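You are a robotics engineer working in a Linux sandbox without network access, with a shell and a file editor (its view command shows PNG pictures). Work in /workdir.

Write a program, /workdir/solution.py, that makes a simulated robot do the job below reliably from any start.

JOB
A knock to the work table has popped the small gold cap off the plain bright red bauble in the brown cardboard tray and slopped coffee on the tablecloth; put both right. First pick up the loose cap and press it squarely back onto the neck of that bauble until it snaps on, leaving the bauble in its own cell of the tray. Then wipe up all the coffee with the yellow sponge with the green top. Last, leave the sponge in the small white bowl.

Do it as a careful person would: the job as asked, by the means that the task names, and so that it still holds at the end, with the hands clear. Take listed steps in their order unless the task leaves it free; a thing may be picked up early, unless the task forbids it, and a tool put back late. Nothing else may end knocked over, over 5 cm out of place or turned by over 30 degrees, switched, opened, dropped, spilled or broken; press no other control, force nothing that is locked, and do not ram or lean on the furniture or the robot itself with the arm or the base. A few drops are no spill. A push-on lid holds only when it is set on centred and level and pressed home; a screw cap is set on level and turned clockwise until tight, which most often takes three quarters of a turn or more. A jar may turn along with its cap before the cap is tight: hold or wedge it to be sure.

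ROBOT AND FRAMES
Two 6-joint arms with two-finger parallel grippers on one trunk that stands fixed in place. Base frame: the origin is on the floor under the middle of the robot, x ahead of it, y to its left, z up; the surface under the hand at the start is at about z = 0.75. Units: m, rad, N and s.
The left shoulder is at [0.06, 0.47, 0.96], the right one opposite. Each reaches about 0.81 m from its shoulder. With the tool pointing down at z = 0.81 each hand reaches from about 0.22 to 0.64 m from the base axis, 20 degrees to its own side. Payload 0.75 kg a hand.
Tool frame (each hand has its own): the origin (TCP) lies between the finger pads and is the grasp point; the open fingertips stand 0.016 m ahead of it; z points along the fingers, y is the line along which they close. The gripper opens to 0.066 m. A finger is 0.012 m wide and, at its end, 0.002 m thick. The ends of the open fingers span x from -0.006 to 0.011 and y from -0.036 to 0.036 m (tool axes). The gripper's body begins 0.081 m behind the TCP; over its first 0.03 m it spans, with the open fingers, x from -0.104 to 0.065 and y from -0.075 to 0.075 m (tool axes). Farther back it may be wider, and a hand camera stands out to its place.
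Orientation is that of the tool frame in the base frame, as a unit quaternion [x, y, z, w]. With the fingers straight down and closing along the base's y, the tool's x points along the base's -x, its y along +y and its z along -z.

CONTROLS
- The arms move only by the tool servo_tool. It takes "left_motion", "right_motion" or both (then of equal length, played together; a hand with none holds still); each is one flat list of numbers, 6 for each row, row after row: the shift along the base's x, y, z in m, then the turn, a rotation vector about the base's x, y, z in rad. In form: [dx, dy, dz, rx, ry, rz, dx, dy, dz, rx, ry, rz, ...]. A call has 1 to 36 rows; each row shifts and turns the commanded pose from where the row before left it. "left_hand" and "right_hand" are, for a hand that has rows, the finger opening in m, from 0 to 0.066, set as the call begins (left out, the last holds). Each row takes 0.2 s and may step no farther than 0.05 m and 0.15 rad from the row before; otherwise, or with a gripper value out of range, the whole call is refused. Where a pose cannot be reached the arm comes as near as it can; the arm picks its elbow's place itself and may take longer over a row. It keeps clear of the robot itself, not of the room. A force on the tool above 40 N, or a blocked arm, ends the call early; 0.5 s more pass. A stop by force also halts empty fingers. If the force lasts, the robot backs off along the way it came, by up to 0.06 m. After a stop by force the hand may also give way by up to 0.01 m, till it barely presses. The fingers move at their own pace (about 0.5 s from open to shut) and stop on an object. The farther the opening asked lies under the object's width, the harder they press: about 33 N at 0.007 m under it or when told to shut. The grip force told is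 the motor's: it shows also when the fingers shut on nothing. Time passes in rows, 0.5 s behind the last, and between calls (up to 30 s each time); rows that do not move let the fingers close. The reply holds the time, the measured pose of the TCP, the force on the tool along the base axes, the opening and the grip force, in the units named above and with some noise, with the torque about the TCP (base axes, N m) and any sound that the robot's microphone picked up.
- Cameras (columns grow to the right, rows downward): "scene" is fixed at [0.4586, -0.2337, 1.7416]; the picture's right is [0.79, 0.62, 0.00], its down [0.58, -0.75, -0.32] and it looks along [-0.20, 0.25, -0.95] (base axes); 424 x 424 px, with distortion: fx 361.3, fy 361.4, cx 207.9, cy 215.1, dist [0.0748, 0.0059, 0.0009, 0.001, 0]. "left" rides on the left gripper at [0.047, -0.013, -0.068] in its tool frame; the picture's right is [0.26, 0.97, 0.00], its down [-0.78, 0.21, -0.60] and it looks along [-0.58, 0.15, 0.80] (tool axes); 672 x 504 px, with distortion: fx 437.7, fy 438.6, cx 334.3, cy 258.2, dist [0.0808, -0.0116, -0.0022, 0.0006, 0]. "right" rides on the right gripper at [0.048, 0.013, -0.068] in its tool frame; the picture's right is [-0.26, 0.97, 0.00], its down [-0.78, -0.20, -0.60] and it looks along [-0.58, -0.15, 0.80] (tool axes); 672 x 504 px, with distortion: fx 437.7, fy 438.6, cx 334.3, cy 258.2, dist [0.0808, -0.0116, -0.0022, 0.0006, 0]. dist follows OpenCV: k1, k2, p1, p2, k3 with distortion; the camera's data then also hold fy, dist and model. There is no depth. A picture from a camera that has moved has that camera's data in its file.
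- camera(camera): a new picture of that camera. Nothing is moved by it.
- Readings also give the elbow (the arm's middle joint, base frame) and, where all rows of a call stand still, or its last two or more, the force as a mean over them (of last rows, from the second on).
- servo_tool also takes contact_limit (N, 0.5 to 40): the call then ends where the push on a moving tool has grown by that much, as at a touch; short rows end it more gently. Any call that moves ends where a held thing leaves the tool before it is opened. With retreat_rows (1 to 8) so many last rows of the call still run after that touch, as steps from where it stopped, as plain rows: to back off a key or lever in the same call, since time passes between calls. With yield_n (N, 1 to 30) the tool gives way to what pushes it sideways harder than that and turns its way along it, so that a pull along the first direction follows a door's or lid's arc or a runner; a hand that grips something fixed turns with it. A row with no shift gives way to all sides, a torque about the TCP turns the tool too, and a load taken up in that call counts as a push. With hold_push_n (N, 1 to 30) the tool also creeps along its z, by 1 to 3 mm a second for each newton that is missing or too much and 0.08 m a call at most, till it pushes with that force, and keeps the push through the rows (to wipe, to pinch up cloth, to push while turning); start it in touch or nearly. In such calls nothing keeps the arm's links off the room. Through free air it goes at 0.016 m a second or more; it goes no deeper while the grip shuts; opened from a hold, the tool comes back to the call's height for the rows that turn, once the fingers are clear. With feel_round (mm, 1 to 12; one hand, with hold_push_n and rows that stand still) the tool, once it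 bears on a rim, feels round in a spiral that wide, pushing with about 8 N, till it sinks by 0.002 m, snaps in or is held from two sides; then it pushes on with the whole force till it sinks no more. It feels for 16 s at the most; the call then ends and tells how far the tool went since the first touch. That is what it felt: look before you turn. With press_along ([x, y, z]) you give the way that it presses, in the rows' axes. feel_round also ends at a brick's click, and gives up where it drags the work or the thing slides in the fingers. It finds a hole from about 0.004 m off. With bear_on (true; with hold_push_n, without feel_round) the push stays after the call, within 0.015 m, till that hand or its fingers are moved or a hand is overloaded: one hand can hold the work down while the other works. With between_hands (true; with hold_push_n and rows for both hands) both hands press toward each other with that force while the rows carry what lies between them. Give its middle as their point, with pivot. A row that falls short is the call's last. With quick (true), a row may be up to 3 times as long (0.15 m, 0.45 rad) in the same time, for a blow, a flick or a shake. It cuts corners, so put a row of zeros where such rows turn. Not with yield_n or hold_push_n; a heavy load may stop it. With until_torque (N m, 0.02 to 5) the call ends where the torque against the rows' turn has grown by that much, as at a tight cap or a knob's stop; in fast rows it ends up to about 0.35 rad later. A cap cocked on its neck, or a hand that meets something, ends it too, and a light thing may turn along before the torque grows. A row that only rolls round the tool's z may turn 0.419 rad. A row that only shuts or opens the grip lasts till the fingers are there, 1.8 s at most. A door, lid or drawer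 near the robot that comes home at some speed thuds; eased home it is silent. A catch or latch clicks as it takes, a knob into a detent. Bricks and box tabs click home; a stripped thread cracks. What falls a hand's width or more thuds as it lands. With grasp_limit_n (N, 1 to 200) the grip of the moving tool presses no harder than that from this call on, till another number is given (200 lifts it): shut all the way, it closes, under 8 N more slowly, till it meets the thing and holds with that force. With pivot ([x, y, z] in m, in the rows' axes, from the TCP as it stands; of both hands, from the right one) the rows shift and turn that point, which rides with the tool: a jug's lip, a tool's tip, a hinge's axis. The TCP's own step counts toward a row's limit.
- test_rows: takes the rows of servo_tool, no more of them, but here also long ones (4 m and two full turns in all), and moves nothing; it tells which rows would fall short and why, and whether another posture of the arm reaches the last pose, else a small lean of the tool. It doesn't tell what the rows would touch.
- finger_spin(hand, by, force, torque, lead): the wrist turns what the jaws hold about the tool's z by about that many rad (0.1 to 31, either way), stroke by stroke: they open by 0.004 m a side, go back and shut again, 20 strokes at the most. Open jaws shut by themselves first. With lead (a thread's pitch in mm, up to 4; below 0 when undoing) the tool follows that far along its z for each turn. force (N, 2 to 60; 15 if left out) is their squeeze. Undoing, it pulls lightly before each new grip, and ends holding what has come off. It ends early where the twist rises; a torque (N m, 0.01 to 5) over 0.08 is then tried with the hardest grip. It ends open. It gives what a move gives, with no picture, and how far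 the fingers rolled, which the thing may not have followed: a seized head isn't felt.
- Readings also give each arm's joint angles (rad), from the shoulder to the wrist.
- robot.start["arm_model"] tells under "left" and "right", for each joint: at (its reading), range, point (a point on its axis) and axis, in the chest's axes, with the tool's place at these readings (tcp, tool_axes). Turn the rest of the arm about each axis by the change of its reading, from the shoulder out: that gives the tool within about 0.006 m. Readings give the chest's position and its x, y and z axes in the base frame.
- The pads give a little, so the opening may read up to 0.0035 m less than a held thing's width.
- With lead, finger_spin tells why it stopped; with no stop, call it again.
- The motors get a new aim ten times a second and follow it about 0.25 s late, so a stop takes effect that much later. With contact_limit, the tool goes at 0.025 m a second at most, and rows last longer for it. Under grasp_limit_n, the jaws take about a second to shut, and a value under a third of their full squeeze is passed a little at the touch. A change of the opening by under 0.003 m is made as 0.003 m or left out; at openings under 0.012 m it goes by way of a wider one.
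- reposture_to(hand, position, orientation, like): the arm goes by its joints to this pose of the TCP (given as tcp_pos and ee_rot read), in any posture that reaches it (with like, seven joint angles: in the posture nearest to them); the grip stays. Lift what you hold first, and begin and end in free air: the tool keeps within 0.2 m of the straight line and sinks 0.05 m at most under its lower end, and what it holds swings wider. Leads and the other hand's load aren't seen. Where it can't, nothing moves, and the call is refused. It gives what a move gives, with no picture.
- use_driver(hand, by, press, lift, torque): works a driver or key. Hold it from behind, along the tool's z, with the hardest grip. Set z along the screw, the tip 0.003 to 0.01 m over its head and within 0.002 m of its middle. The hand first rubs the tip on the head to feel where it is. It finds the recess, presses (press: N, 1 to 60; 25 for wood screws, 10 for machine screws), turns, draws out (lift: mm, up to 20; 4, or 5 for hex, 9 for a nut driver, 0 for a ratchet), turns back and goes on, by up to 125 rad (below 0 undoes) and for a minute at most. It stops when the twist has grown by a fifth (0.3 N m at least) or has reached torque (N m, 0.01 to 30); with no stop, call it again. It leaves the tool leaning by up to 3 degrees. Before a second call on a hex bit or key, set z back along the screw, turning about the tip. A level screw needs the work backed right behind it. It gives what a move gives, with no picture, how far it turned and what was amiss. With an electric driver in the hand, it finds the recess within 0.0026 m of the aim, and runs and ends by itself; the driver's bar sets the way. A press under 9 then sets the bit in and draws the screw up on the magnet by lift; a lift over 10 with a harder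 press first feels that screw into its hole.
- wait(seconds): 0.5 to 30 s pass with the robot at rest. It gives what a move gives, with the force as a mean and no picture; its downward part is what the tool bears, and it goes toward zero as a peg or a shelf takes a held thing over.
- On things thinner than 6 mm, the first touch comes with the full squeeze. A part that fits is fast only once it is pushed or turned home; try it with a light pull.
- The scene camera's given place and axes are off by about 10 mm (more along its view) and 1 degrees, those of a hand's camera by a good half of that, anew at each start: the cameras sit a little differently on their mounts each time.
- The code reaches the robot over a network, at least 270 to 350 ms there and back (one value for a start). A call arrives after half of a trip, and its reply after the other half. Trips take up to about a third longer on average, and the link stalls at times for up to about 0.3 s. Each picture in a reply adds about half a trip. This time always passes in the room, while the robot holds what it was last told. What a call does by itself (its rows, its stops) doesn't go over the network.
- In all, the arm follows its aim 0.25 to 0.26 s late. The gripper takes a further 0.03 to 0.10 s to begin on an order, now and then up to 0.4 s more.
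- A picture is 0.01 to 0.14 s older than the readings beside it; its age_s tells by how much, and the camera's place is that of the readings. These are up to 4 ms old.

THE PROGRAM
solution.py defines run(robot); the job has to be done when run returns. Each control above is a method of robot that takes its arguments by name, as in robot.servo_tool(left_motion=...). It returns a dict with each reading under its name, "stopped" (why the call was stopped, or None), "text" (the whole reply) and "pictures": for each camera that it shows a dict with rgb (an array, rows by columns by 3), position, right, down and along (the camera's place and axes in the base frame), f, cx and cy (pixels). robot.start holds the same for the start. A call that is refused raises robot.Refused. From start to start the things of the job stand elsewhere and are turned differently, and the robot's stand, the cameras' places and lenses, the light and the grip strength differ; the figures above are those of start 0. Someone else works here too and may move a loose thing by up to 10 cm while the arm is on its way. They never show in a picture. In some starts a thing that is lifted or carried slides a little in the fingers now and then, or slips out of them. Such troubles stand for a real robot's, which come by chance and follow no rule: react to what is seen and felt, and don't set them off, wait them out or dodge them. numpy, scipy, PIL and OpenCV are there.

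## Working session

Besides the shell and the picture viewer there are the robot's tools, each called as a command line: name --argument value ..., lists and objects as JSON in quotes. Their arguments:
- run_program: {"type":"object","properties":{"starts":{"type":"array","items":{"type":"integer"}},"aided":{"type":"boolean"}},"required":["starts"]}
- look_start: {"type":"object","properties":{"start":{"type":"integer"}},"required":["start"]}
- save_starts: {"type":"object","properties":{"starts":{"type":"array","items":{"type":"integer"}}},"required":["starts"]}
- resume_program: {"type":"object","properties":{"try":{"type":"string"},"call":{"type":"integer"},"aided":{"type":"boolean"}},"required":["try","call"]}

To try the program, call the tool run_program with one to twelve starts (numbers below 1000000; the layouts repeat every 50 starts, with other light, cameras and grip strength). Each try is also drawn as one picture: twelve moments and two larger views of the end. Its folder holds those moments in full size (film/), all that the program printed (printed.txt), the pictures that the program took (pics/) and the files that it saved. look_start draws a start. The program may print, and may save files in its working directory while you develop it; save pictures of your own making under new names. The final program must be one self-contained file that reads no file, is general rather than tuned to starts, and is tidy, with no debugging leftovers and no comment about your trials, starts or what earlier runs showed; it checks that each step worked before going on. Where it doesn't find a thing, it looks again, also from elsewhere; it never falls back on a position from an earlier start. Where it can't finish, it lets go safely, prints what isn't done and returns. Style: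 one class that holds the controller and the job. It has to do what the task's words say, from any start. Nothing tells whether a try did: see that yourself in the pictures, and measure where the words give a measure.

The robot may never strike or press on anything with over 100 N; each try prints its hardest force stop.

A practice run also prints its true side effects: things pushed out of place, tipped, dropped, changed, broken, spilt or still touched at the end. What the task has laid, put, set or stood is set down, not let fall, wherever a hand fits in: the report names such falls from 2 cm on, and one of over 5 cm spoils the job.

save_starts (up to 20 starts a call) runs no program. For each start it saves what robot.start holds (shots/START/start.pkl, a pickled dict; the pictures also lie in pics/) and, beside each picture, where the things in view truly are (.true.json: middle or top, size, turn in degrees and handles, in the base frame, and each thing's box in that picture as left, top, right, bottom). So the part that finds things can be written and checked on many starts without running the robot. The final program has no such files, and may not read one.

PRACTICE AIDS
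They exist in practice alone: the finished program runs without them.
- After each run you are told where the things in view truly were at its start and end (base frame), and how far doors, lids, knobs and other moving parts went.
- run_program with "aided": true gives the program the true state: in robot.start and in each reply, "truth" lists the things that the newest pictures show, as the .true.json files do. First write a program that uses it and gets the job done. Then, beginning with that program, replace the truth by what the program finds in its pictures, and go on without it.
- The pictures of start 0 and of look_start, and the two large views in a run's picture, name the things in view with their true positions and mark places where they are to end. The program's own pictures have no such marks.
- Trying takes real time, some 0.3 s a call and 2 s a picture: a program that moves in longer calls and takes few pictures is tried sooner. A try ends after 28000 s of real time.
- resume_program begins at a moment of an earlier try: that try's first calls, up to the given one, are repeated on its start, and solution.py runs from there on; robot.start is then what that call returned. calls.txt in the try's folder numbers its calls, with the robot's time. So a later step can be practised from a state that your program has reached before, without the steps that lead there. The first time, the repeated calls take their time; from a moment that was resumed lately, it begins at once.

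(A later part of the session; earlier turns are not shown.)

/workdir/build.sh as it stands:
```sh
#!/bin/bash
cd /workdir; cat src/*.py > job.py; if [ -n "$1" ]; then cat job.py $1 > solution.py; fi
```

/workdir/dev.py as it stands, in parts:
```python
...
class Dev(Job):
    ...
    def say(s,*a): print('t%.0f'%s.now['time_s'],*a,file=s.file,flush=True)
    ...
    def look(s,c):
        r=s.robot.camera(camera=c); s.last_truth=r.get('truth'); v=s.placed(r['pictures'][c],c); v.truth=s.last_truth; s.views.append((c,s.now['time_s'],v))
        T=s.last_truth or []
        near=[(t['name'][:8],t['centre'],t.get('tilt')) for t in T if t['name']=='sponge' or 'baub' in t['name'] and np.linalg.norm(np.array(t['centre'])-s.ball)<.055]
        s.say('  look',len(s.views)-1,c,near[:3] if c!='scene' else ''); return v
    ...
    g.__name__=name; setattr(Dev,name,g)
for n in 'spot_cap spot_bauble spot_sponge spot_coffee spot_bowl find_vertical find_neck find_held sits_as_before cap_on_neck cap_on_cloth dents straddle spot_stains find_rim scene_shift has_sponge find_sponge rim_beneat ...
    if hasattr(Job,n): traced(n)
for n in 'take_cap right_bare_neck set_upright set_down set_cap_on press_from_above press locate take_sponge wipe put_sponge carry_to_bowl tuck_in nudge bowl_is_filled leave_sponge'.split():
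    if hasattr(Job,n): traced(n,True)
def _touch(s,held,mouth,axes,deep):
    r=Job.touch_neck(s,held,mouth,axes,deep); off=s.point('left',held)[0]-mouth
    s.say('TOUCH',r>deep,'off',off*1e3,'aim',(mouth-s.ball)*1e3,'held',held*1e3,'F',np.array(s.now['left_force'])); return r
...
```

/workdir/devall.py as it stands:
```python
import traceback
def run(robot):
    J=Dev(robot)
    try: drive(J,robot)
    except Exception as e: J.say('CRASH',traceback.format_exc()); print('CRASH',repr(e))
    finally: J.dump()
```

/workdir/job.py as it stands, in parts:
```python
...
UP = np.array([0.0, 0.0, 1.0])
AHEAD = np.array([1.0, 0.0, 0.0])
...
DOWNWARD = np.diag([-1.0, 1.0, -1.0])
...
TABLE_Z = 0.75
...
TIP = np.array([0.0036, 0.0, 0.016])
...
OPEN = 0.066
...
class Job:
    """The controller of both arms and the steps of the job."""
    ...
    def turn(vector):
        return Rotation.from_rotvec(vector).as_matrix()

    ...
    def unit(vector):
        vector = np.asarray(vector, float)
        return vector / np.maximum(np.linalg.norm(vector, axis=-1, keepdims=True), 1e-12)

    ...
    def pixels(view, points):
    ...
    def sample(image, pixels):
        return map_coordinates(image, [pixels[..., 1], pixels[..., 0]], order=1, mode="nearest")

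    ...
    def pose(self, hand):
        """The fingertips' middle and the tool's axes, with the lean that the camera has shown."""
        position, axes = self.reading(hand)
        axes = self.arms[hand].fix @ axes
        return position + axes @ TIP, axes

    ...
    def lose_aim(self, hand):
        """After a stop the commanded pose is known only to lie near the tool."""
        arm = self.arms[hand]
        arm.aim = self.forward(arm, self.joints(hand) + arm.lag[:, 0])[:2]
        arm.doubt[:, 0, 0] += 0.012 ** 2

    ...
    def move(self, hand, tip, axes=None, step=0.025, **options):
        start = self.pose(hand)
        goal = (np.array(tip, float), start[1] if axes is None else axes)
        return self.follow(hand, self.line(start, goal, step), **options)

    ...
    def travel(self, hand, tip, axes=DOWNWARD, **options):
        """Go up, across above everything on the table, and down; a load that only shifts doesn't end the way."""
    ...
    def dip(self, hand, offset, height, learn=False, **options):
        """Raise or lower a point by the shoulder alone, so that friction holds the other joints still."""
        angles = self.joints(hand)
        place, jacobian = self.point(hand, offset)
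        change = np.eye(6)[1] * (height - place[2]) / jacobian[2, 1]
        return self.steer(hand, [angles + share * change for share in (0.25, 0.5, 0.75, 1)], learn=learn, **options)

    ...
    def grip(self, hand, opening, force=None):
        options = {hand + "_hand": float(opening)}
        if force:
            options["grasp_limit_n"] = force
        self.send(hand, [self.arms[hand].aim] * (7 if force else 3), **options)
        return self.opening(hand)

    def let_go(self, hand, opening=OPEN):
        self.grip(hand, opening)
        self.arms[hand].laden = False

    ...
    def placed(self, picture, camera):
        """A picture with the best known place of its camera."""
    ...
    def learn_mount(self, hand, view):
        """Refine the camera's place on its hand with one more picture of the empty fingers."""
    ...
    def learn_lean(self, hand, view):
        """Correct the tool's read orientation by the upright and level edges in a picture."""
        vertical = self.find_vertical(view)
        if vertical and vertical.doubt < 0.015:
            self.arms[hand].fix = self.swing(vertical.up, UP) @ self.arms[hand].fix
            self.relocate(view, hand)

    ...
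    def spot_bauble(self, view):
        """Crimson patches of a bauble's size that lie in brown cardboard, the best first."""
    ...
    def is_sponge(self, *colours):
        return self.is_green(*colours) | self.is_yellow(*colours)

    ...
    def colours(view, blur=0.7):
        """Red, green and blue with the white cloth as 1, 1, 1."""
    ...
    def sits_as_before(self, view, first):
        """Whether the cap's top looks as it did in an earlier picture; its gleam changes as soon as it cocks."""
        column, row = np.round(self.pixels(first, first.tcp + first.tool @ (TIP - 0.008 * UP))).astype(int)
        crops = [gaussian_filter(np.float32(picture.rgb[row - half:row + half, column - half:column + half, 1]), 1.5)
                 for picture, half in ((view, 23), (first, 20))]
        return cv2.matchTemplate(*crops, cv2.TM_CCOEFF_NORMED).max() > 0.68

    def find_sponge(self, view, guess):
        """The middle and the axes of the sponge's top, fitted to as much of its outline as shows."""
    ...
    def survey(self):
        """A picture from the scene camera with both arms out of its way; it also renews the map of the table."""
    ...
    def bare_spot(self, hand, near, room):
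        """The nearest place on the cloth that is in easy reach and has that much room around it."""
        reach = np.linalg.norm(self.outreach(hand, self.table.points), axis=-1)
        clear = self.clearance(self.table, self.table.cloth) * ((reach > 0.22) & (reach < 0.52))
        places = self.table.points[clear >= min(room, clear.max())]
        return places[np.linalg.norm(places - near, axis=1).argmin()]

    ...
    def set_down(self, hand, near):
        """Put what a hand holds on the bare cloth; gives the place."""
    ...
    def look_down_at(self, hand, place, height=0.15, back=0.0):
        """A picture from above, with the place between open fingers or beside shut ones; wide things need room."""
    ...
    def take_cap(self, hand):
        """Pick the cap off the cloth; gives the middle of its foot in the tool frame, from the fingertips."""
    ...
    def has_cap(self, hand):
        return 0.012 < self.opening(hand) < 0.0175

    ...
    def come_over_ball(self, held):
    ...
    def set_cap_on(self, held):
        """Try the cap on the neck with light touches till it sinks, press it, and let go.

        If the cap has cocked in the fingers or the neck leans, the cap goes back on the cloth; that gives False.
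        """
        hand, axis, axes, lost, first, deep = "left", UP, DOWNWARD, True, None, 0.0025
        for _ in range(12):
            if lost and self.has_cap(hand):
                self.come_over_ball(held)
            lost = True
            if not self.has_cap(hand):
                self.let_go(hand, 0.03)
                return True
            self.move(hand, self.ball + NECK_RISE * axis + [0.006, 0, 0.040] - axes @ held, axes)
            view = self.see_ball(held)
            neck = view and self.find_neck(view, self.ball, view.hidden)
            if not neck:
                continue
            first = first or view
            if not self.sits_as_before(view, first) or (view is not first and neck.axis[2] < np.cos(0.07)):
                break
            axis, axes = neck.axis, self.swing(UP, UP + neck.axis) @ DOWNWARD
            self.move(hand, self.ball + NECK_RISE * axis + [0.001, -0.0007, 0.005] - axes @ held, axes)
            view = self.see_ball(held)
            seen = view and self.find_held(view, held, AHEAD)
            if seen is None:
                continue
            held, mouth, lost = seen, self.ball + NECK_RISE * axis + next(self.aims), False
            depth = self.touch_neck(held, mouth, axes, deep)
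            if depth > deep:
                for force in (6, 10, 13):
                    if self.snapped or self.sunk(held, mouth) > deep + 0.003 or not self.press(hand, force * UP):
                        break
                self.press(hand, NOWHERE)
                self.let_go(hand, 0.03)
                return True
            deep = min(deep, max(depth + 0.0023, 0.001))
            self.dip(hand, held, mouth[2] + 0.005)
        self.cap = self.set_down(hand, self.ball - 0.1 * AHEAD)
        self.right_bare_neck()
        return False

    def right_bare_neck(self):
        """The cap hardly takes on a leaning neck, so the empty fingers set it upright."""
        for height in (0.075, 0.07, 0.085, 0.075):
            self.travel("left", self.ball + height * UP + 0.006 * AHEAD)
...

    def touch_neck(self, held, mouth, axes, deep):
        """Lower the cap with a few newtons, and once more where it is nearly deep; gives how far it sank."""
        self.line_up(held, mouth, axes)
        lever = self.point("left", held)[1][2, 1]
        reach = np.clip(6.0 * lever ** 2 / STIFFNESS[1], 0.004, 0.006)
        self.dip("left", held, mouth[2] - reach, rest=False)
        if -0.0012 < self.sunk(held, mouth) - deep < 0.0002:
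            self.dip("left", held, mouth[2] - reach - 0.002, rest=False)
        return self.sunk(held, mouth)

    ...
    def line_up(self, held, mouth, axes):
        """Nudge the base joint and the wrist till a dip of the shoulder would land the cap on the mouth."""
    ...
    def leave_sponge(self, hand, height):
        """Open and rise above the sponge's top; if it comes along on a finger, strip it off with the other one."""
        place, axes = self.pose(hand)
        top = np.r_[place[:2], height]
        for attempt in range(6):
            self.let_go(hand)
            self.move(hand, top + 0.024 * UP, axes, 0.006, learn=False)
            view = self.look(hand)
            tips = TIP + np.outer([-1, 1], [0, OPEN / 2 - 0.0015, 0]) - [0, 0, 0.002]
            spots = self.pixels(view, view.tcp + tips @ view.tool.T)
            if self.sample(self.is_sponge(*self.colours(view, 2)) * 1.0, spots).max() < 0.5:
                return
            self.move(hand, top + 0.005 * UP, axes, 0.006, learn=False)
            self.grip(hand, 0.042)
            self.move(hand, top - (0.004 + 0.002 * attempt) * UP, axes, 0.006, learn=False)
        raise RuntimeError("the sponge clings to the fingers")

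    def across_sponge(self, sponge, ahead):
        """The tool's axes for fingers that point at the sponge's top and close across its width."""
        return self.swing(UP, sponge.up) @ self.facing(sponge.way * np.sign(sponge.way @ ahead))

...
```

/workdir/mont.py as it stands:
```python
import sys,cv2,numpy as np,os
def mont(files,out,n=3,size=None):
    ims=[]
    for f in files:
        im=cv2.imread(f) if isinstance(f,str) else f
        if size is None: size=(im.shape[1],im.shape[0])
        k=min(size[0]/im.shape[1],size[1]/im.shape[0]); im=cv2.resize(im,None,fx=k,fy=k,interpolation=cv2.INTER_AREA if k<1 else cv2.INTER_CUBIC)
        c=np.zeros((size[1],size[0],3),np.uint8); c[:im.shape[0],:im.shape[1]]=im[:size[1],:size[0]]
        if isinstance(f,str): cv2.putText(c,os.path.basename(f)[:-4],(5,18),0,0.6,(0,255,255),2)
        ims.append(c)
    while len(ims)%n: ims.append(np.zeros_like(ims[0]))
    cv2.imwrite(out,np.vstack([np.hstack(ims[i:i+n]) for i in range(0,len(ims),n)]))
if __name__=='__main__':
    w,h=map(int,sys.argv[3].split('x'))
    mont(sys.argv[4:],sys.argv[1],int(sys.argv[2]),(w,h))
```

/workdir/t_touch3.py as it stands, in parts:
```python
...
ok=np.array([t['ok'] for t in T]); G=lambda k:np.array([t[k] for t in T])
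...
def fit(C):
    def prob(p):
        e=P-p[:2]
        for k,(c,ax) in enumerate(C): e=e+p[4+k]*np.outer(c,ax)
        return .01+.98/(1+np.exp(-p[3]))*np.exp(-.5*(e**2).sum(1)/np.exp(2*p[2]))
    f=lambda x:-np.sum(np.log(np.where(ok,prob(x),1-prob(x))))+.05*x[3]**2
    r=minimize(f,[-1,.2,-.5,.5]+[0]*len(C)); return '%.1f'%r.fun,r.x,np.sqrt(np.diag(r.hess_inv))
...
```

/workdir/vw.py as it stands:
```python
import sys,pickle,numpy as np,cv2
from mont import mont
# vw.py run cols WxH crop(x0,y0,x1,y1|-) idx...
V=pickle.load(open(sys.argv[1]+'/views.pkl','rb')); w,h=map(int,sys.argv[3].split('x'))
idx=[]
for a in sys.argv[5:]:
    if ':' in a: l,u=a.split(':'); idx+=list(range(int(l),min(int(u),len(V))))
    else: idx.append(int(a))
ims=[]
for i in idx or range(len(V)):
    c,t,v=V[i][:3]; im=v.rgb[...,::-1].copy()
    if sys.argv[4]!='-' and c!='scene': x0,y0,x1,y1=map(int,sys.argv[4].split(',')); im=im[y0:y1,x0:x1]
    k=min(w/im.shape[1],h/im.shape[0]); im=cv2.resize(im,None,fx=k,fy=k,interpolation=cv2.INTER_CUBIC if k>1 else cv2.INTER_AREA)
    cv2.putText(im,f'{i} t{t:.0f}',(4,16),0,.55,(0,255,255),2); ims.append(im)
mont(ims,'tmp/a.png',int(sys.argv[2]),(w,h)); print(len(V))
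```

```bash
cd /workdir && cut -c1-175 runs/064_start320/log.txt | head -60; cat >> t_touch3.py <<'E'
prev=np.nan_to_num(G('prev')); print('prev x',fit([(prev,[1,0])])); print('prev xy',fit([(prev,[1,0]),(prev,[0,1])]))
n=G('n'); print([(k,ok[n==k].sum(),(n==k).sum()) for k in range(8)])
E
python t_touch3.py | tail -3
```

```text
t98   look 0 scene 
t104    . l [275.3 424.8 894.4] F [-1.6  1.2 -2.5] w 13.8 g 25 q [ 10 -18 139   2  58   9]  
t104   look 1 scene 
t104 spot_bauble ({centre=[314. 245. 784.] way=[1000.    0.    0.] length=0.054 width=0.052 score=0.8977})
t104 > locate (left spot_bauble red bauble [314. 245. 784.])
t107    . l [288.1 312.4 895. ] F [-2.7  1.8 -2.9] w 0.0 g 19 q [ 34  -8 129   0  58  34] heard: thud stopped in row 6 (left hand): the held thing left the tool; the commanded
t107 !! heard: thud stopped in row 6 (left hand): the held thing left the tool; the commanded pose is now the measured one
t110    . l [305.3 170.8 890.8] F [-4.1  3.6  0. ] w 0.0 g 20 q [ 51  12 104  -1  64  51]  
t110   look 2 left []
t110 find_vertical {up=[ -5.4  19.4 999.8] doubt=0.008173}
t110 spot_bauble ({centre=[323.5 289.1 784. ] way=[242.5 970.1   0. ] length=0.07088 width=0.05293 score=0.4289})
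t113    . l [321.7 213.1 898.5] F [ 3.2 -4.  -1.1] w 0.0 g 20 q [ 44   8 109   0  62  43]  
t113   look 3 left []
t113 find_vertical {up=[ -3.7 -15.3 999.9] doubt=0.007777}
t113 spot_bauble ({centre=[319. 282. 784.] way=[1000.    0.    0.] length=0.06 width=0.058 score=0.7349})
t113 locate (view {centre=[319. 282. 784.] way=[1000.    0.    0.] length=0.06 width=0.058 score=0.7349})
t116    . l [319.1 283.1 876.4] F [ 0.3 -1.2 -2.3] w 0.0 g 20 q [ 35   2 121   0  56  35]  
t116   look 4 left []
t116 find_vertical {up=[-157.1  -82.6  984.1] doubt=0.01584}
t122    . l [385.4 -15.5 858.5] F [ 6.3 -9.3 -0.3] w 0.0 g 20 q [56 58 31 -1 91 57]  
t124    . l [394.6 -27.2 871.1] F [  9.1 -14.1   2.8] w 0.0 g 20 q [56 58 28  0 89 56]  
t124 > set_down (left [394.6 -27.2 871.1])
t130    . l [490.5 196.1 772.1] F [-12.2   8.1  -1.8] w 0.0 g 20 q [32 45 74  1 62 32]  
t132    . l [487.7 195.8 755.6] F [-9.4  7.2 -1.6] w 0.0 g 20 q [32 45 76  0 58 31]  
t133    . l [487.  196.  753.2] F [-13.5   7.5   8.6] w 0.0 g 20 q [32 46 76  0 58 31]  
t135    . l [488.2 199.4 753. ] F [-11.4   9.7   9.6] w 33.8 g 0 q [32 46 76  0 59 31]  
t138    . l [491.8 192.9 810.9] F [ 14.9 -11.2  -0.2] w 35.1 g 0 q [32 41 72  0 67 32]  
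t138 set_down [488. 196. 750.]
t139    . l [491.2 193.2 809.2] F [ 15.6 -10.2  -0.6] w 65.9 g 0 q [32 41 73  0 66 32]  
t145    . l [ 256.3  503.8 1050.6] F [-2.7 -2.3 -0.9] w 65.9 g 0 q [-11 -30 117   1  92 -10]  
prev x ('89.5', array([-1.05,  0.33, -0.76,  1.09,  0.19]), array([0.08, 0.09, 0.13, 0.43, 0.16]))
prev xy ('89.2', array([-1.05,  0.33, -0.77,  1.12,  0.2 ,  0.13]), array([0.08, 0.09, 0.13, 0.43, 0.16, 0.17]))
[(0, np.int64(32), np.int64(66)), (1, np.int64(16), np.int64(35)), (2, np.int64(6), np.int64(18)), (3, np.int64(1), np.int64(12)), (4, np.int64(3), np.int64(11)), (5, np.int64(2), np.int64(8)), (6, np.int64(2), np.int64(6)), (7, np.int64(1), np.int64(2))]
```

```bash
cd /workdir && cat > t_w.py <<'E'
import glob,re,os,itertools
for d in sorted(glob.glob('runs/05[0-9]*')+glob.glob('runs/06*')):
    if not os.path.exists(d+'/log.txt'): continue
    o=[];on=False
    for l in open(d+'/log.txt'):
        if '> set_cap_on' in l: on=True;o.append('|')
        elif 'set_cap_on' in l or '> press' in l or '> set_down' in l: on=False
        elif on and (m:=re.search(r'\. l .* w ([\d.]+) g (\d+)',l)): o.append(float(m.group(1)))
    S=[[x for x in g] for k,g in itertools.groupby(o,lambda x:x=='|') if not k]
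    if S: print(d[5:].replace('_start',':'),' '.join('%.1f>%.1f'%(s[0],min(s)) for s in S),end=' ; ')
E
python t_w.py; echo; grep -E 'TOUCH|> set_cap_on|sits' runs/061_start311/log.txt | cut -c1-100 | head -8; grep -E '\. l' runs/061_start311/log.txt | sed -E 's/^(t[0-9]+).* w ([0-9.]+) g ([0-9]+).*/\1:\2\/\3/' | tr '\n' ' ' | cut -c1-2600
```

```text
050:218 14.8>14.6 ; 050:222 14.9>14.9 ; 050:242 15.0>14.6 ; 050:243 14.7>14.7 ; 050:244 14.8>14.8 ; 050:246 14.6>14.6 ; 050:247 14.6>14.6 ; 050:248 14.7>14.7 14.4>14.4 ; 050:249 14.7>14.7 ; 050:272 14.7>14.7 ; 053:300 14.6>14.6 ; 053:301 14.7>14.7 ; 053:302 14.6>14.6 ; 053:303 14.7>14.7 ; 053:304 14.6>14.6 ; 053:305 14.6>14.6 ; 053:306 14.7>14.7 ; 053:307 14.8>14.4 ; 053:308 14.9>14.9 ; 053:309 14.7>14.7 14.7>14.5 14.5>14.5 14.5>14.5 ; 055:222 14.9>14.9 ; 055:248 14.4>14.4 ; 055:309 14.7>14.7 ; 056:309 14.7>14.5 14.5>14.5 ; 057:302 14.5>14.5 ; 061:311 14.9>14.5 14.5>14.5 14.5>14.5 ; 061:313 14.6>14.6 ; 061:315 14.7>14.7 ; 061:316 14.7>14.5 ; 061:319 14.8>14.8 ; 061:320 14.6>14.6 ; 065:322 14.8>14.8 14.8>14.4 14.4>14.4 ; 065:323 14.8>14.6 ; 065:324 14.7>14.7 ; 065:325 14.8>14.8 ; 065:326 14.5>14.5 ; 065:327 14.9>14.9 ; 065:328 14.8>14.8 ; 065:329 14.6>14.6 ; 065:330 14.6>14.6 ; 065:331 14.7>14.6 ; 066:332 14.7>14.7 ; 066:333 14.9>14.9 ; 066:334 14.8>14.8 ; 066:335 14.7>14.7 ; 066:336 14.9>14.9 ; 066:337 14.6>14.6 ; 066:338 14.9>14.9 ; 066:339 14.6>14.6 ; 066:340 14.6>14.6 ; 066:341 14.7>14.7 ; 066:342 14.7>14.7 ; 066:343 14.7>14.7 ; 
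t49 > set_cap_on ([-0.8  0.   0.7])
t60 sits_as_before True
t78 TOUCH False off [ 1.  -0.4  0.9] aim [-1.  -0.1 35. ] held [-0.7  0.   0.7] F [-2.3  1.8 10.6]
t82 sits_as_before True
t96 TOUCH False off [0.4 0.3 1.3] aim [-1.1 -0.2 35. ] held [-0.3  0.   0.7] F [-6.7  5.2 11.2]
t100 sits_as_before True
t164 > set_cap_on ([0.2 0.  1. ])
t174 sits_as_before True
t5:66.0/0 t12:66.0/0 t20:66.0/0 t23:40.0/0 t26:40.0/0 t28:40.0/0 t30:39.6/0 t32:40.0/0 t34:40.0/0 t37:40.0/0 t39:40.0/0 t41:40.0/0 t43:40.0/0 t45:40.0/0 t47:40.0/0 t49:14.9/31 t54:14.9/31 t58:14.5/31 t60:14.5/31 t63:14.5/31 t66:14.5/31 t68:14.5/31 t70:14.5/31 t72:14.5/31 t74:14.5/31 t76:14.5/31 t78:14.5/31 t80:14.5/31 t82:14.5/31 t85:14.5/31 t88:14.5/32 t90:14.5/31 t92:14.5/31 t94:14.5/31 t96:14.5/31 t98:14.5/31 t100:14.5/31 t106:14.5/31 t108:14.5/31 t109:14.5/31 t112:34.5/0 t114:34.5/0 t119:34.5/0 t122:25.5/0 t124:25.5/0 t126:25.5/0 t128:12.0/12 t132:11.8/15 t134:26.0/0 t136:26.0/0 t139:65.8/0 t142:65.8/0 t146:40.9/0 t149:40.9/0 t151:40.9/0 t152:40.4/0 t155:40.9/0 t157:40.9/0 t159:40.9/0 t161:40.9/0 t164:14.5/31 t168:14.5/31 t172:14.5/31 t174:14.5/31 t177:14.5/31 t180:14.5/31 t182:14.5/31 t184:14.5/31 t186:14.5/31 t188:14.5/31 t190:14.5/31 t193:14.5/31 t196:14.5/31 t198:14.5/31 t200:14.5/31 t202:14.5/31 t204:14.5/31 t207:14.5/31 t210:14.5/31 t212:14.5/31 t214:14.5/31 t216:14.5/31 t218:14.5/31 t220:14.5/31 t222:14.5/31 t224:14.5/31 t226:14.5/31 t228:14.5/31 t231:14.5/31 t234:14.5/31 t236:14.5/31 t238:14.5/31 t240:14.5/31 t242:14.5/31 t244:14.5/31 t246:14.5/31 t249:14.5/31 t251:14.5/31 t254:14.5/31 t256:14.5/31 t258:14.5/30 t260:14.5/31 t263:14.5/31 t266:14.5/30 t268:14.5/31 t270:14.5/31 t272:14.5/31 t274:14.5/31 t277:14.5/31 t280:14.5/31 t282:14.5/31 t284:14.5/31 t286:14.5/32 t288:14.5/31 t290:14.5/31 t292:14.5/31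 t295:14.5/31 t298:14.5/31 t300:14.5/31 t302:14.5/31 t304:14.5/31 t306:14.5/31 t308:14.5/31 t310:14.5/31 t313:14.5/32 t314:14.5/31 t317:14.5/31 t319:14.5/31 t322:14.5/31 t325:14.5/30 t327:14.5/31 t329:14.5/32 t331:14.5/31 t333:14.5/31 t335:14.5/31 t337:14.5/31 t339:14.5/31 t340:14.5/31 t343:14.5/31 t345:14.5/31 t348:14.5/31 t351:14.5/31 t352:14.5/31 t355:14.5/31 t357:14.5/32 t360:14.5/30 t363:14.5/32 t365:14.5/31 t366:14.5/31 t369:14.5/31 t371:14.5/31 t376:14.5/31 t378:14.5/32 t380:14.5/31 t382:34.5/0 t385:34.5/0 t389:34.5/0 t392:65.5/0 t396:65.5/0 t399:39.4/0 t402:39.4/0 t404:39.4/0 t405:39.1/0 t408:39.4/0 t410:39.4/0 t412:39.4/0 t415:14.5/31 t420:14.5/30 t423:14.5/31 t426:14.5/31 t429:14.5/31 t431:14.5/31 t433:14.5/31 t435:14.5/31 t437:14.5/30 t439:14.5/31 t442:14.5/31 t444:14.5/31 t447:14.5/31 t449:14.5/30 t452:14.5/31 t454:14.5/31 t456:14.5/32 t458:14.5/31 t460:14.5/31 t462:14.5/31 t464:14.5/31 t465:14.5/31 t468:14.5/31 t470:14.5/31 t473:14.5/31 t476:14.5/32 t478:14.5/31 t480:14.5/31 t482:14.5/31 t483:14.5/31 t485:14.5/32 t487:29.5/0 t489:29.5/0 t495:29.5/0 t498:29.5/0 t502:29.5/0 t505:25.5/0 t507:25.5/0 t510:14.9/13 t513:14.9/13 t516:25.8/0
```

```bash
cd /workdir && cat > callof.py <<'E'
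import sys,glob,os
d=sys.argv[1]; calls=[l.split() for l in open(d+'/calls.txt') if 'camera' in l]
pics=sorted(os.path.basename(p)[:-4] for p in glob.glob(d+'/pics/*.png') if not os.path.basename(p).startswith('000'))
print(' '.join(f'{p}={c[0]}' for p,c in zip(pics,calls) if int(sys.argv[2])<=int(p[:3])<=int(sys.argv[3])))
E
python callof.py runs/067_start350 205 260; python callof.py runs/067_start355 0 113; tail -45 runs/067_start350/calls.txt | awk '{printf "%s:%s%s ",$1,$2,substr($4,1,1)}'
cat > devx.py <<'E'
def drive(J,robot):
    h='right'; J.lose_aim(h); J.look(h)
    p,ax=J.pose(h)
    for k in (1,2,3,4):
        J.move(h,p+0.008*k*UP,ax,0.006,learn=False); J.look(h)
E
cat devbase.py devall.py devx.py > dev.py; ./build.sh dev.py
```

```text
205_scene=169 206_right=170 207_scene=171 210_right=174 211_right=175 215_right=179 224_right=187 231_right=193 237_right=199 244_right=205 250_right=211 257_right=217
004_scene=3 006_scene=5 009_left=7 011_left=9 019_left=15 027_left=21 029_left=23 032_left=25 034_left=27 050_left=39 053_left=41 064_left=50 067_left=52 077_left=60 079_left=62 089_left=70 092_left=72 107_left=84 109_left=86 111_left=88 113_left=90
177:385.7s 178:388.9s 179:389.2c 180:391.7s 181:393.9s 182:396.6s 183:398.8s 184:401.1s 185:402.7s 186:405.6s 187:405.9c 188:408.6s 189:410.2s 190:412.4s 191:414.0s 192:416.9s 193:417.2c 194:420.0s 195:421.7s 196:423.9s 197:425.5s 198:428.4s 199:428.7c 200:431.5s 201:433.1s 202:435.6s 203:437.2s 204:440.3s 205:440.8c 206:443.6s 207:445.2s 208:447.8s 209:449.5s 210:452.5s 211:452.8c 212:455.6s 213:457.2s 214:459.7s 215:461.3s 216:464.4s 217:464.7c 218:467.5s 219:469.1s 220:471.8s 221:477.2s 
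```

resume_program --try "067_start350" --call 204 --aided true

```text
start 350: the program ran to its end; ended at 453 s after 11 calls; force stops 0; side effects: none; picture: runs/068_start350/film.png
truly, at the start (base frame, m): plain bauble middle [0.424, 0.328, 0.786], turned -90.0 degrees; sponge middle [0.34, -0.234, 0.766]; weighing bowl middle [0.496, -0.226, 0.774], turned 166.0 degrees; bauble cap middle [0.424, 0.112, 0.823], turned -90.0 degrees; bauble cap middle [0.34, 0.07, 0.759], turned -90.0 degrees; plain bauble middle [0.424, 0.112, 0.786], turned -90.0 degrees; bauble cap middle [0.424, 0.184, 0.823], turned -90.0 degrees; bauble cap middle [0.424, 0.256, 0.823], turned -90.0 degrees; kitchen scale tare button middle [0.589, -0.105, 0.769], slid to -0.0 (shut 0.0, open 0.002); plain bauble middle [0.424, 0.184, 0.786], turned -90.0 degrees; bauble cap middle [0.496, 0.184, 0.823], turned -90.0 degrees; plain bauble middle [0.424, 0.256, 0.786], turned -90.0 degrees; bauble cap middle [0.496, 0.256, 0.823], turned -90.0 degrees; plain bauble middle [0.496, 0.184, 0.786], turned -90.0 degrees; bauble cap middle [0.496, 0.328, 0.823], turned -90.0 degrees; plain bauble middle [0.496, 0.256, 0.786], turned -90.0 degrees
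truly, at the end (base frame, m): plain bauble middle [0.42, 0.33, 0.786], turned -92.0 degrees; sponge middle [0.499, -0.292, 0.814]; weighing bowl middle [0.48, -0.313, 0.774], turned 172.0 degrees; rubber stamp middle [0.59, -0.34, 0.789], turned -90.0 degrees; transfer sheet middle [0.62, -0.23, 0.751], its own corners [[0.575, -0.185, 0.75], [0.575, -0.275, 0.75], [0.665, -0.275, 0.75], [0.665, -0.185, 0.75]], 100% lying open; gift card middle [0.595, -0.46, 0.75], turned -90.0 degrees; kitchen scale tare button middle [0.589, -0.105, 0.769], slid to -0.0 (shut 0.0, open 0.002); ink pad middle [0.73, -0.34, 0.758], turned -90.0 degrees; coin middle [0.665, -0.48, 0.751], turned -90.0 degrees; coin middle [0.66, -0.52, 0.751], turned -90.0 degrees; bauble cap middle [0.426, 0.33, 0.823], turned -93.0 degrees; star-print card stand middle [0.75, -0.48, 0.761], turned -87.0 degrees; kitchen scale middle [0.675, -0.05, 0.759], turned -90.0 degrees; bauble top half middle [0.81, -0.2, 0.819], turned -90.0 degrees; fillable bauble middle [0.81, -0.2, 0.773], turned -90.0 degrees; wooden ring stand middle [0.81, -0.2, 0.757], turned -90.0 degrees
truly, parts that move: kitchen scale tare button slides from 0 (shut) to 2 (open) mm: -0 at the start, -0 to -0 on the way, -0 at the end; turntable switch slides from 0 (shut) to 14 (open) mm: 0 at the start, 0 to 0 on the way, 0 at the end; cash box key turns from 0 (shut) to 90 (open) degrees: 0 at the start, 0 to 0 on the way, 0 at the end; turntable plate turns from 0 (shut) to 360 (open) degrees: 0 at the start, 0 to 0 on the way, 0 at the end; cash box lid turns from 0 (shut) to 105 (open) degrees: -0 at the start, -0 to -0 on the way, -0 at the end
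```

```bash
cd /workdir; cut -c1-200 runs/068_start350/log.txt; python vw.py runs/068_start350 3 500x375 -
```

```text
t440   look 0 right [('sponge', [0.499, -0.292, 0.814], None)]
t444    . r [ 484.2 -314.4  861. ] F [15.   5.5 -0.5] w 65.9 g 0 q [21 28 86 -2 70  1]  
t444   look 1 right [('sponge', [0.499, -0.292, 0.814], None)]
t447    . r [ 481.3 -315.5  867.9] F [-1.1 -1.2 -3.7] w 65.9 g 0 q [21 27 86 -2 71  1]  
t447   look 2 right [('sponge', [0.499, -0.292, 0.814], None)]
t450    . r [ 483.3 -314.8  877.5] F [ 7.   2.4 -1.8] w 65.9 g 0 q [21 27 85 -2 72  1]  
t450   look 3 right [('sponge', [0.499, -0.292, 0.814], None)]
t452    . r [ 484.4 -314.6  886.4] F [14.3  5.7 -0.2] w 65.9 g 0 q [21 26 83 -2 74  1]  
t452   look 4 right [('sponge', [0.499, -0.292, 0.814], None)]
5
```

View /workdir/tmp/a.png

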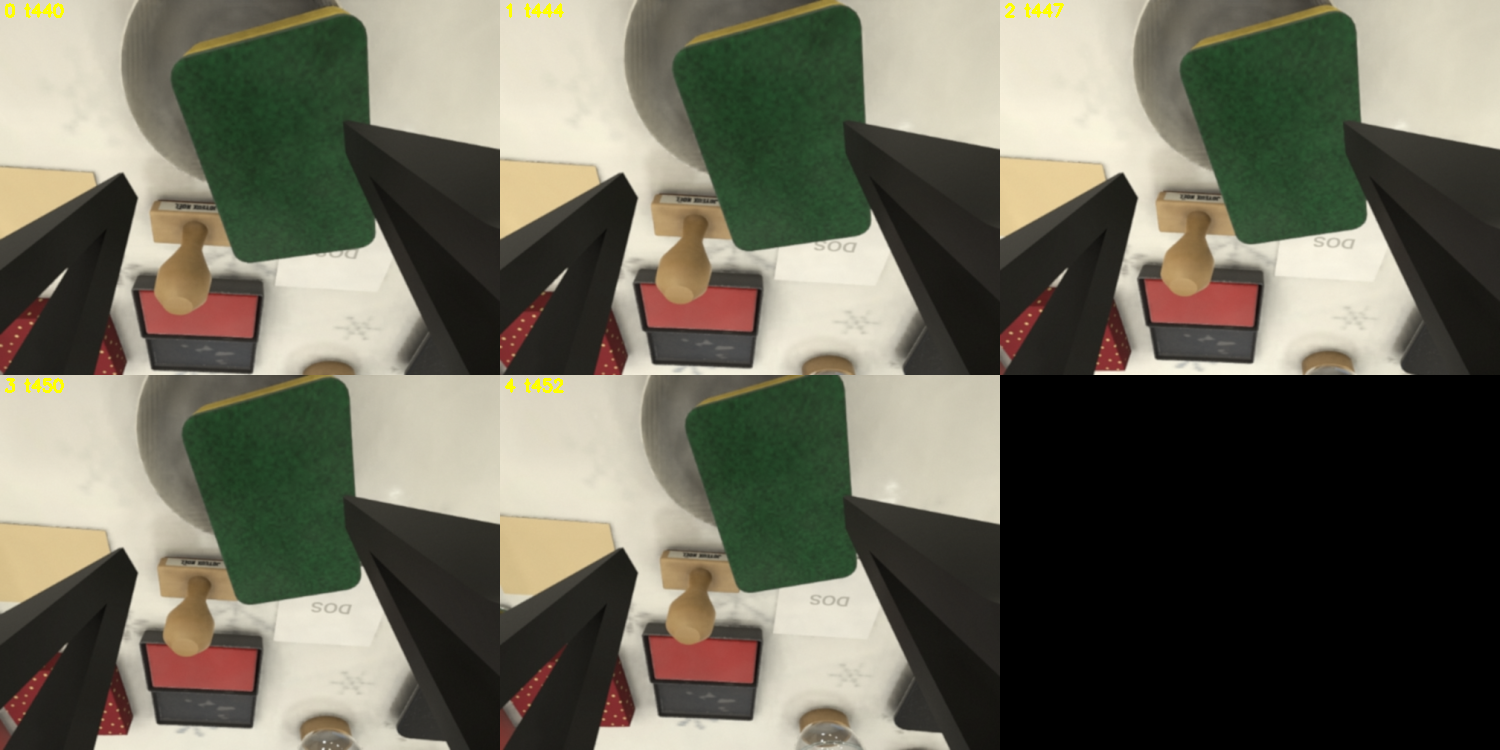

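save_starts --starts '[350,355]'

```text
shots/350: start.pkl, pics/000_scene.true.json, pics/000_right.true.json, pics/000_left.true.json
shots/355: start.pkl, pics/000_scene.true.json, pics/000_right.true.json, pics/000_left.true.json
```

```bash
cd /workdir; sed -n 1,25p t1.py; cat runs/067_start350/pics/224_right.json
```

```text
import pickle,glob,time,numpy as np,cv2
from job import *
from mont import mont
np.set_printoptions(linewidth=200,suppress=True,precision=2)
J=Job.__new__(Job)
def mk(o,nom,mount=None):
    v=J.as_view(o[2]); v.opening=o[3][o[1]+'_grip_width']; v.tool=v.axes@nom[0].T; v.tcp=v.eye-v.tool@nom[1]
    if mount: v.axes=v.tool@mount[0]; v.eye=v.tcp+v.tool@mount[1]
    return v
def nominal(s,h):
    d=pickle.load(open(f'shots/{s}/start.pkl','rb')); v=J.as_view(d['pictures'][h]); R=Rotation.from_quat(d[h+'_ee_rot']).as_matrix()
    return R.T@v.axes,(v.eye-d[h+'_tcp_pos'])@R
if __name__=='__main__':
  ims=[]
  for run in sorted(glob.glob('runs/006_*')):
    s=int(run.split('start')[1]); out=pickle.load(open(run+'/out.pkl','rb')); nom=nominal(s,'left')
    t0=time.time()
    m=J.fit_mount([mk(out[i],nom) for i in (1,2)],*nom); t1=time.time()
    m2=J.fit_mount([mk(out[i],nom) for i in (9,10)],*nom)
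    print(s,'mount',np.degrees(J.turn_of(m[0]@nom[0].T)),(m[1]-nom[1])*1e3,round(m[2],2),'tipdiff',((TIP-m[1])@m[0]-(TIP-m2[1])@m2[0])*1e3,round(m2[2],2),'t %.1f'%(t1-t0))
    red=np.array(out[0][4][0]['centre'])-[0,0,.002]
    for i in (7,8,9,10):
        v=mk(out[i],nom,m[:2]); t0=time.time(); r=J.find_vertical(v); im=v.rgb[...,::-1].copy()
        txt='  %s'%out[i][0]
        if r: 
{"position": [0.4397, -0.3142, 0.9393], "right": [-0.0971, 0.9942, -0.0461], "down": [0.8227, 0.1063, 0.5585], "along": [0.5602, 0.0163, -0.8282], "f": 437.7, "cx": 334.3, "cy": 258.2, "fy": 438.6, "dist": [0.0808, -0.0116, -0.0022, 0.0006, 0], "model": "radial", "age_s": 0.045}
```

```bash
cd /workdir && cat > offl.py <<'E'
import json,pickle,glob,numpy as np,cv2
from job import *
def load(run,name):
    p=json.load(open(f'{run}/pics/{name}.json')); p['rgb']=cv2.imread(f'{run}/pics/{name}.png')[...,::-1].copy(); return p
def offline(start):
    R=SimpleNamespace(start=pickle.load(open(f'shots/{start}/start.pkl','rb'))); return Job(R)
def view(J,run,name,opening,learn=False):
    h=name.split('_')[1]; J.now[h+'_grip_width']=opening; v=J.placed(load(run,name),h)
    if learn: J.learn_mount(h,v); J.learn_lean(h,v)
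    return v
E
cat > t_cling.py <<'E'
from offl import *
import re,os
np.set_printoptions(precision=1,suppress=True)
def test(J,v):
    tips=v.tcp+(TIP+np.outer([-1,1],[0,OPEN/2-0.0015,0])-[0,0,0.002])@v.tool.T
    pos=J.sample(J.is_sponge(*J.colours(v,2))*1.0,J.pixels(v,tips))
    if pos.max()<.5: return None
    s=J.find_sponge(v,SimpleNamespace(centre=tips.mean(0)-.02*UP,way=J.unit(-v.tool[:,0]*[1,1,0])))
    return pos, s and ((tips-s.centre)@s.up*1e3, np.degrees(np.arccos(s.up[2])).round())
J=offline(350); run='runs/067_start350'
for n in ('139_right','146_right','149_right'): view(J,run,n,.066,True)
for n in '224 231 237 244 250 257'.split(): print(350,n,test(J,view(J,run,n+'_right',.066)))
for d in sorted(glob.glob('runs/0[456]*')):
    if not os.path.exists(d+'/views.pkl') or not os.path.exists(d+'/log.txt'): continue
    L=[l for l in open(d+'/log.txt') if '   . ' not in l]; idx=[];on=False
    for l in L:
        if '> leave_sponge' in l: on=True
        elif on and (m:=re.search(r'look (\d+) right',l)): idx.append(int(m.group(1)))
        else: on=False
    if not idx: continue
    V=pickle.load(open(d+'/views.pkl','rb'))
    for i in idx:
        v=V[i][2]
        if abs(v.opening-.066)<.003 and (r:=test(J,v)): print(d[5:],i,r)
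E
python t_cling.py
```

```text
350 224 (array([0., 1.]), (array([23. ,  0.4]), np.float64(23.0)))
350 231 (array([0., 1.]), (array([25.8,  0.8]), np.float64(24.0)))
350 237 (array([0., 1.]), (array([27.7,  1. ]), np.float64(26.0)))
350 244 (array([0., 1.]), (array([30.2, 28.1]), np.float64(3.0)))
350 250 (array([0., 1.]), (array([30.9, 28. ]), np.float64(4.0)))
350 257 (array([0., 1.]), (array([31.6, 29.9]), np.float64(3.0)))
053_start305 28 (array([1., 1.]), (array([-0.4, -9.7]), np.float64(10.0)))
065_start325 27 (array([1., 0.]), (array([1. , 3.2]), np.float64(15.0)))
```

```bash
cd /workdir && python - <<'E'
import re
def sub(f,a,b):
    s=open(f).read(); assert s.count(a)==1,(f,a,s.count(a)); open(f,'w').write(s.replace(a,b))
sub('src/50_sponge.py','''        for attempt in range(6):
            self.let_go(hand)
            self.move(hand, top + 0.024 * UP, axes, 0.006, learn=False)
            view = self.look(hand)
            tips = TIP + np.outer([-1, 1], [0, OPEN / 2 - 0.0015, 0]) - [0, 0, 0.002]
            spots = self.pixels(view, view.tcp + tips @ view.tool.T)
            if self.sample(self.is_sponge(*self.colours(view, 2)) * 1.0, spots).max() < 0.5:
                return
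''','''        for attempt in range(8):
            self.let_go(hand)
            self.move(hand, top + 0.024 * UP, axes, 0.006, learn=False)
            if not self.clings(self.look(hand), top):
                return
''')
sub('src/50_sponge.py','''    def across_sponge(self''','''    def clings(self, view, top):
        """Whether the sponge shows at an open fingertip, and not just far below it."""
        tips = view.tcp + (TIP + np.outer([-1, 1], [0, OPEN / 2 - 0.0015, 0]) - [0, 0, 0.002]) @ view.tool.T
        if self.sample(self.is_sponge(*self.colours(view, 2)) * 1.0, self.pixels(view, tips)).max() < 0.5:
            return False
        sponge = self.find_sponge(view, SimpleNamespace(centre=top, way=-view.tool[:, 0]))
        return sponge is None or np.min((tips - sponge.centre) @ sponge.up) < 0.01

    def across_sponge(self''')
sub('src/32_held.py','''        """Whether the cap's top looks as it did in an earlier picture; its gleam changes as soon as it cocks."""''',
 '''        """Whether the cap's top is where it was in an earlier picture, with the same gleam: neither slid nor cocked."""''')
sub('src/32_held.py','''for picture, half in ((view, 23), (first, 20))]
        return cv2.matchTemplate(*crops, cv2.TM_CCOEFF_NORMED).max() > 0.68''','''for picture, half in ((view, 28), (first, 20))]
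        _, likeness, _, shift = cv2.minMaxLoc(cv2.matchTemplate(*crops, cv2.TM_CCOEFF_NORMED))
        return likeness > 0.68 and np.abs(np.subtract(shift, 8)).max() <= 3''')
E
cat > t_slide2.py <<'E'
import glob,re,pickle,sys,numpy as np,cv2,os
from job import *
J=Job.__new__(Job)
def cmp(view,first):
    c,r=np.round(J.pixels(first,first.tcp+first.tool@(TIP-0.008*UP))).astype(int)
    crops=[gaussian_filter(np.float32(p.rgb[r-h:r+h,c-h:c+h,1]),1.5) for p,h in((view,28),(first,20))]
    m=cv2.matchTemplate(*crops,cv2.TM_CCOEFF_NORMED); y,x=np.unravel_index(m.argmax(),m.shape)
    return x-8,y-8,m.max()
for d in sorted(glob.glob('runs/0[456]*')):
    if int(d[5:8])<46 or not os.path.exists(d+'/views.pkl') or not os.path.exists(d+'/log.txt'): continue
    L=open(d+'/log.txt').read().split('\n')
    if not any('TOUCH' in l for l in L): continue
    V=pickle.load(open(d+'/views.pkl','rb')); o=[];last=None;first=0
    for l in L:
        if m:=re.search(r'look (\d+) left',l):
            last=int(m.group(1))
            if first is None: first=last
        elif '> set_cap_on' in l: first=None
        elif 'sits_as_before' in l and first:
            o.append('(%d,%d,%.2f)'%cmp(V[last][2],V[first][2])); first=0
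    print(d[-3:],''.join(o),end=' ')
E
python t_slide2.py; grep -n 'truth' runs/064_start320/log.txt | head -2; tail -5 runs/064_start320/calls.txt; python - <<'E'
import json
for t in json.load(open('/workdir/shots/355/pics/000_left.true.json'))[:3] if isinstance(json.load(open('/workdir/shots/355/pics/000_left.true.json')),list) else [str(json.load(open('/workdir/shots/355/pics/000_left.true.json')))[:900]]: print(t)
E
```

```text
217 (0,1,0.92) 225 (0,0,0.99) 226 (0,0,0.98) 227 (0,0,0.99) 228 (0,-1,0.97) 229 (-2,2,0.88) 230 (-2,0,0.68) 231 (0,0,0.98) 232 (1,-1,0.88) 233 (0,0,0.99) 234 (0,0,0.99) 235 (0,0,0.99) 238 (0,0,0.97) 239 (0,0,0.97) 240 (-1,0,0.82) 241 (-1,2,0.91) 218 (0,0,0.99) 222 (0,0,0.98) 242 (0,0,0.97) 243 (0,0,0.98) 244 (0,0,0.96) 246 (0,0,0.98) 247 (0,0,0.98) 248 (-1,-1,0.93)(0,0,0.99) 249 (0,0,0.98) 272 (0,0,0.99) 300 (-8,-2,0.84) 301 (0,-1,0.98) 302 (0,-1,0.98) 303 (0,0,0.99) 304 (0,-1,0.98) 305 (0,0,0.99) 306 (0,-1,0.97) 307 (0,0,0.94) 308 (0,0,0.94) 309 (0,-1,0.98)(-1,-1,0.99)(0,0,0.99)(0,0,0.99) 222 (0,0,0.99) 248 (-1,-1,0.93) 309 (0,0,0.96) 309 (0,0,0.99)(0,0,0.98) 302 (0,-1,0.99) 311 (0,0,0.95)(0,0,0.99)(0,0,0.98) 313 (0,-1,0.96) 315 (0,0,0.97) 316 (0,-1,0.95) 319 (0,0,0.77) 320 (-2,-1,0.71) 322 (-1,-2,0.94)(0,-1,0.98)(0,-1,0.98) 323 (0,0,0.99) 324 (0,-1,0.98) 325 (0,0,0.98) 326 (0,-1,0.98) 327 (0,0,0.98) 328 (-1,0,0.96) 329 (0,-1,0.98) 330 (0,0,0.98) 331 (0,0,0.96) 332 (0,0,0.99) 333 (-1,-1,0.98) 334 (-1,0,0.81) 335 (0,0,0.98) 336 (-2,0,0.84) 337 (0,0,0.62) 338 (0,0,0.98) 339 (-2,-1,0.77) 340 (0,0,0.76) 341 (0,0,0.98) 342 (0,0,0.95) 343 (-1,-1,0.68) 64 133.4 s servo_tool
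65 135.0 s servo_tool
66 137.8 s servo_tool
67 139.4 s servo_tool
68 145.4 s servo_tool
{'time_s': 0.0, 'things': [{'name': 'plain bauble', 'centre': [0.374, 0.278, 0.786], 'size': [0.06, 0.06, 0.065], 'yaw': -90.0, 'tilt': 0, 'foot_top_z': [0.754, 0.819], 'box': [524, 157, 625, 244]}, {'name': 'sponge', 'centre': [0.294, -0.358, 0.766], 'corners': [[0.323, -0.403, 0.767], [0.325, -0.314, 0.779], [0.265, -0.313, 0.753], [0.263, -0.402, 0.753]], 'top_z': 0.782}, {'name': 'weighing bowl', 'centre': [0.45, -0.312, 0.774], 'size': [0.1, 0.098, 0.049], 'yaw': 179.0, 'tilt': 0, 'foot_top_z': [0.75, 0.799]}, {'name': 'bauble cap', 'centre': [0.374, 0.062, 0.823], 'size': [0.016, 0.016, 0.019], 'yaw': -90.0, 'tilt': 0, 'foot_top_z': [0.814, 0.833], 'box': [259, 86, 293, 123]}, {'name': 'bauble cap', 'centre': [0.374, 0.134, 0.823], 'size': [0.016, 0.016, 0.019], 'yaw': -90.0, 'tilt': 0, 'foot_top_z': [0.814, 0.833], 'box': [373, 132, 406, 165]}, {'name': 'bauble cap', 'centre': [0.
```

```bash
cd /workdir && python - <<'E'
def sub(f,a,b):
    s=open(f).read(); assert s.count(a)==1,(f,a,s.count(a)); open(f,'w').write(s.replace(a,b))
sub('src/40_cap.py','''        If the cap has cocked in the fingers or the neck leans, the cap goes back on the cloth; that gives False.''',
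'''        If the cap has moved in the fingers or the neck leans, the cap goes back on the cloth; that gives False.''')
sub('src/40_cap.py','''            if lost and self.has_cap(hand):
                self.come_over_ball(held)
            lost = True
            if not self.has_cap(hand):
                self.let_go(hand, 0.03)
                return True
''','''            if lost and self.has_cap(hand):
                self.come_over_ball(held)
            lost = True
            if not self.has_cap(hand):
                break
''')
sub('src/40_cap.py','''            depth = self.touch_neck(held, mouth, axes, deep)
            if depth > deep:
''','''            self.line_up(held, mouth, axes)
            depth = self.touch_neck(held, mouth, deep)
            if depth > deep and self.has_cap(hand):
''')
sub('src/40_cap.py','''            self.dip(hand, held, mouth[2] + 0.005)
        self.cap = self.set_down(hand, self.ball - 0.1 * AHEAD)
''','''            self.dip(hand, held, mouth[2] + 0.005)
            if depth < -0.0016:
                break
        if not self.has_cap(hand):
            self.let_go(hand, 0.03)
            return True
        self.cap = self.set_down(hand, self.ball - 0.1 * AHEAD)
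''')
sub('src/40_cap.py','''    def touch_neck(self, held, mouth, axes, deep):
        """Lower the cap with a few newtons, and once more where it is nearly deep; gives how far it sank."""
        self.line_up(held, mouth, axes)
''','''    def touch_neck(self, held, mouth, deep):
        """Lower the cap with a few newtons, and once more where it is nearly deep; gives how far it sank."""
        if not self.has_cap("left"):
            return -np.inf
''')
sub('devbase.py','''def _touch(s,held,mouth,axes,deep):
    r=Job.touch_neck(s,held,mouth,axes,deep)''','''def _touch(s,held,mouth,deep):
    r=Job.touch_neck(s,held,mouth,deep)''')
sub('devbase.py',"rim_beneath'.split()","rim_beneath clings cap_pose'.split()")
sub('devbase.py',"'take_cap right_bare_neck","'take_cap right_cap right_bare_neck")
sub('devbase.py',"near=[(t['name'][:8],t['centre'],t.get('tilt')) for t in T if t['name']=='sponge' or","near=[(t['name'][:8],t['centre'],t.get('tilt'),t.get('yaw')) for t in T if t['name']=='sponge' or 'cap' in t['name'] and t['centre'][2]<.8 or")
E
cat > devx.py <<'E'
def drive(J,robot):
    h='left'; J.ball=J.spot_bauble(J.survey())[0].centre
    rng=np.random.default_rng(int(J.ball[0]*1e4))
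    for k in range(3):
        held=J.take_cap(h)
        if held is None: continue
        p=J.bare_spot(h,J.ball+[-.05,.15,0],.09)
        J.travel(h,p+.07*UP)
        ax=J.turn(UP*rng.uniform(-1.2,1.2))@J.turn([0,-rng.uniform(.7,1.0),0])@DOWNWARD
        J.move(h,p+.07*UP,ax); J.let_go(h,.04); J.move(h,p+.13*UP,DOWNWARD); J.grip(h,OPEN)
        v=J.look_down_at(h,p)
        c=[t for t in v.truth if 'cap' in t['name'] and t['centre'][2]<.8]
        J.say('DROP',c)
        if not c: return
        c=c[0]; f=np.array(c['centre'])*[1,1,0]+TABLE_Z*UP; J.cap=f
        J.look_down_at(h,f)
        for z,yaw in ((.04,0),(.025,0),(.025,.7),(.025,-.7),(.025,1.4),(.025,-1.4)):
            J.move(h,f+z*UP,J.turn(UP*yaw)@DOWNWARD,left_hand=.04); J.look(h)
        if c['tilt']>20: return
E
cat devbase.py devall.py devx.py > dev.py; ./build.sh dev.py; sed -n '/def set_cap_on/,/def right_bare/p' job.py
```

```text
    def set_cap_on(self, held):
        """Try the cap on the neck with light touches till it sinks, press it, and let go.

        If the cap has moved in the fingers or the neck leans, the cap goes back on the cloth; that gives False.
        """
        hand, axis, axes, lost, first, deep = "left", UP, DOWNWARD, True, None, 0.0025
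        for _ in range(12):
            if lost and self.has_cap(hand):
                self.come_over_ball(held)
            lost = True
            if not self.has_cap(hand):
                break
            self.move(hand, self.ball + NECK_RISE * axis + [0.006, 0, 0.040] - axes @ held, axes)
            view = self.see_ball(held)
            neck = view and self.find_neck(view, self.ball, view.hidden)
            if not neck:
                continue
            first = first or view
            if not self.sits_as_before(view, first) or (view is not first and neck.axis[2] < np.cos(0.07)):
                break
            axis, axes = neck.axis, self.swing(UP, UP + neck.axis) @ DOWNWARD
            self.move(hand, self.ball + NECK_RISE * axis + [0.001, -0.0007, 0.005] - axes @ held, axes)
            view = self.see_ball(held)
            seen = view and self.find_held(view, held, AHEAD)
            if seen is None:
                continue
            held, mouth, lost = seen, self.ball + NECK_RISE * axis + next(self.aims), False
            self.line_up(held, mouth, axes)
            depth = self.touch_neck(held, mouth, deep)
            if depth > deep and self.has_cap(hand):
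                for force in (6, 10, 13):
                    if self.snapped or self.sunk(held, mouth) > deep + 0.003 or not self.press(hand, force * UP):
                        break
                self.press(hand, NOWHERE)
                self.let_go(hand, 0.03)
                return True
            deep = min(deep, max(depth + 0.0023, 0.001))
            self.dip(hand, held, mouth[2] + 0.005)
            if depth < -0.0016:
                break
        if not self.has_cap(hand):
            self.let_go(hand, 0.03)
            return True
        self.cap = self.set_down(hand, self.ball - 0.1 * AHEAD)
        self.right_bare_neck()
        return False

    def right_bare_neck(self):
```

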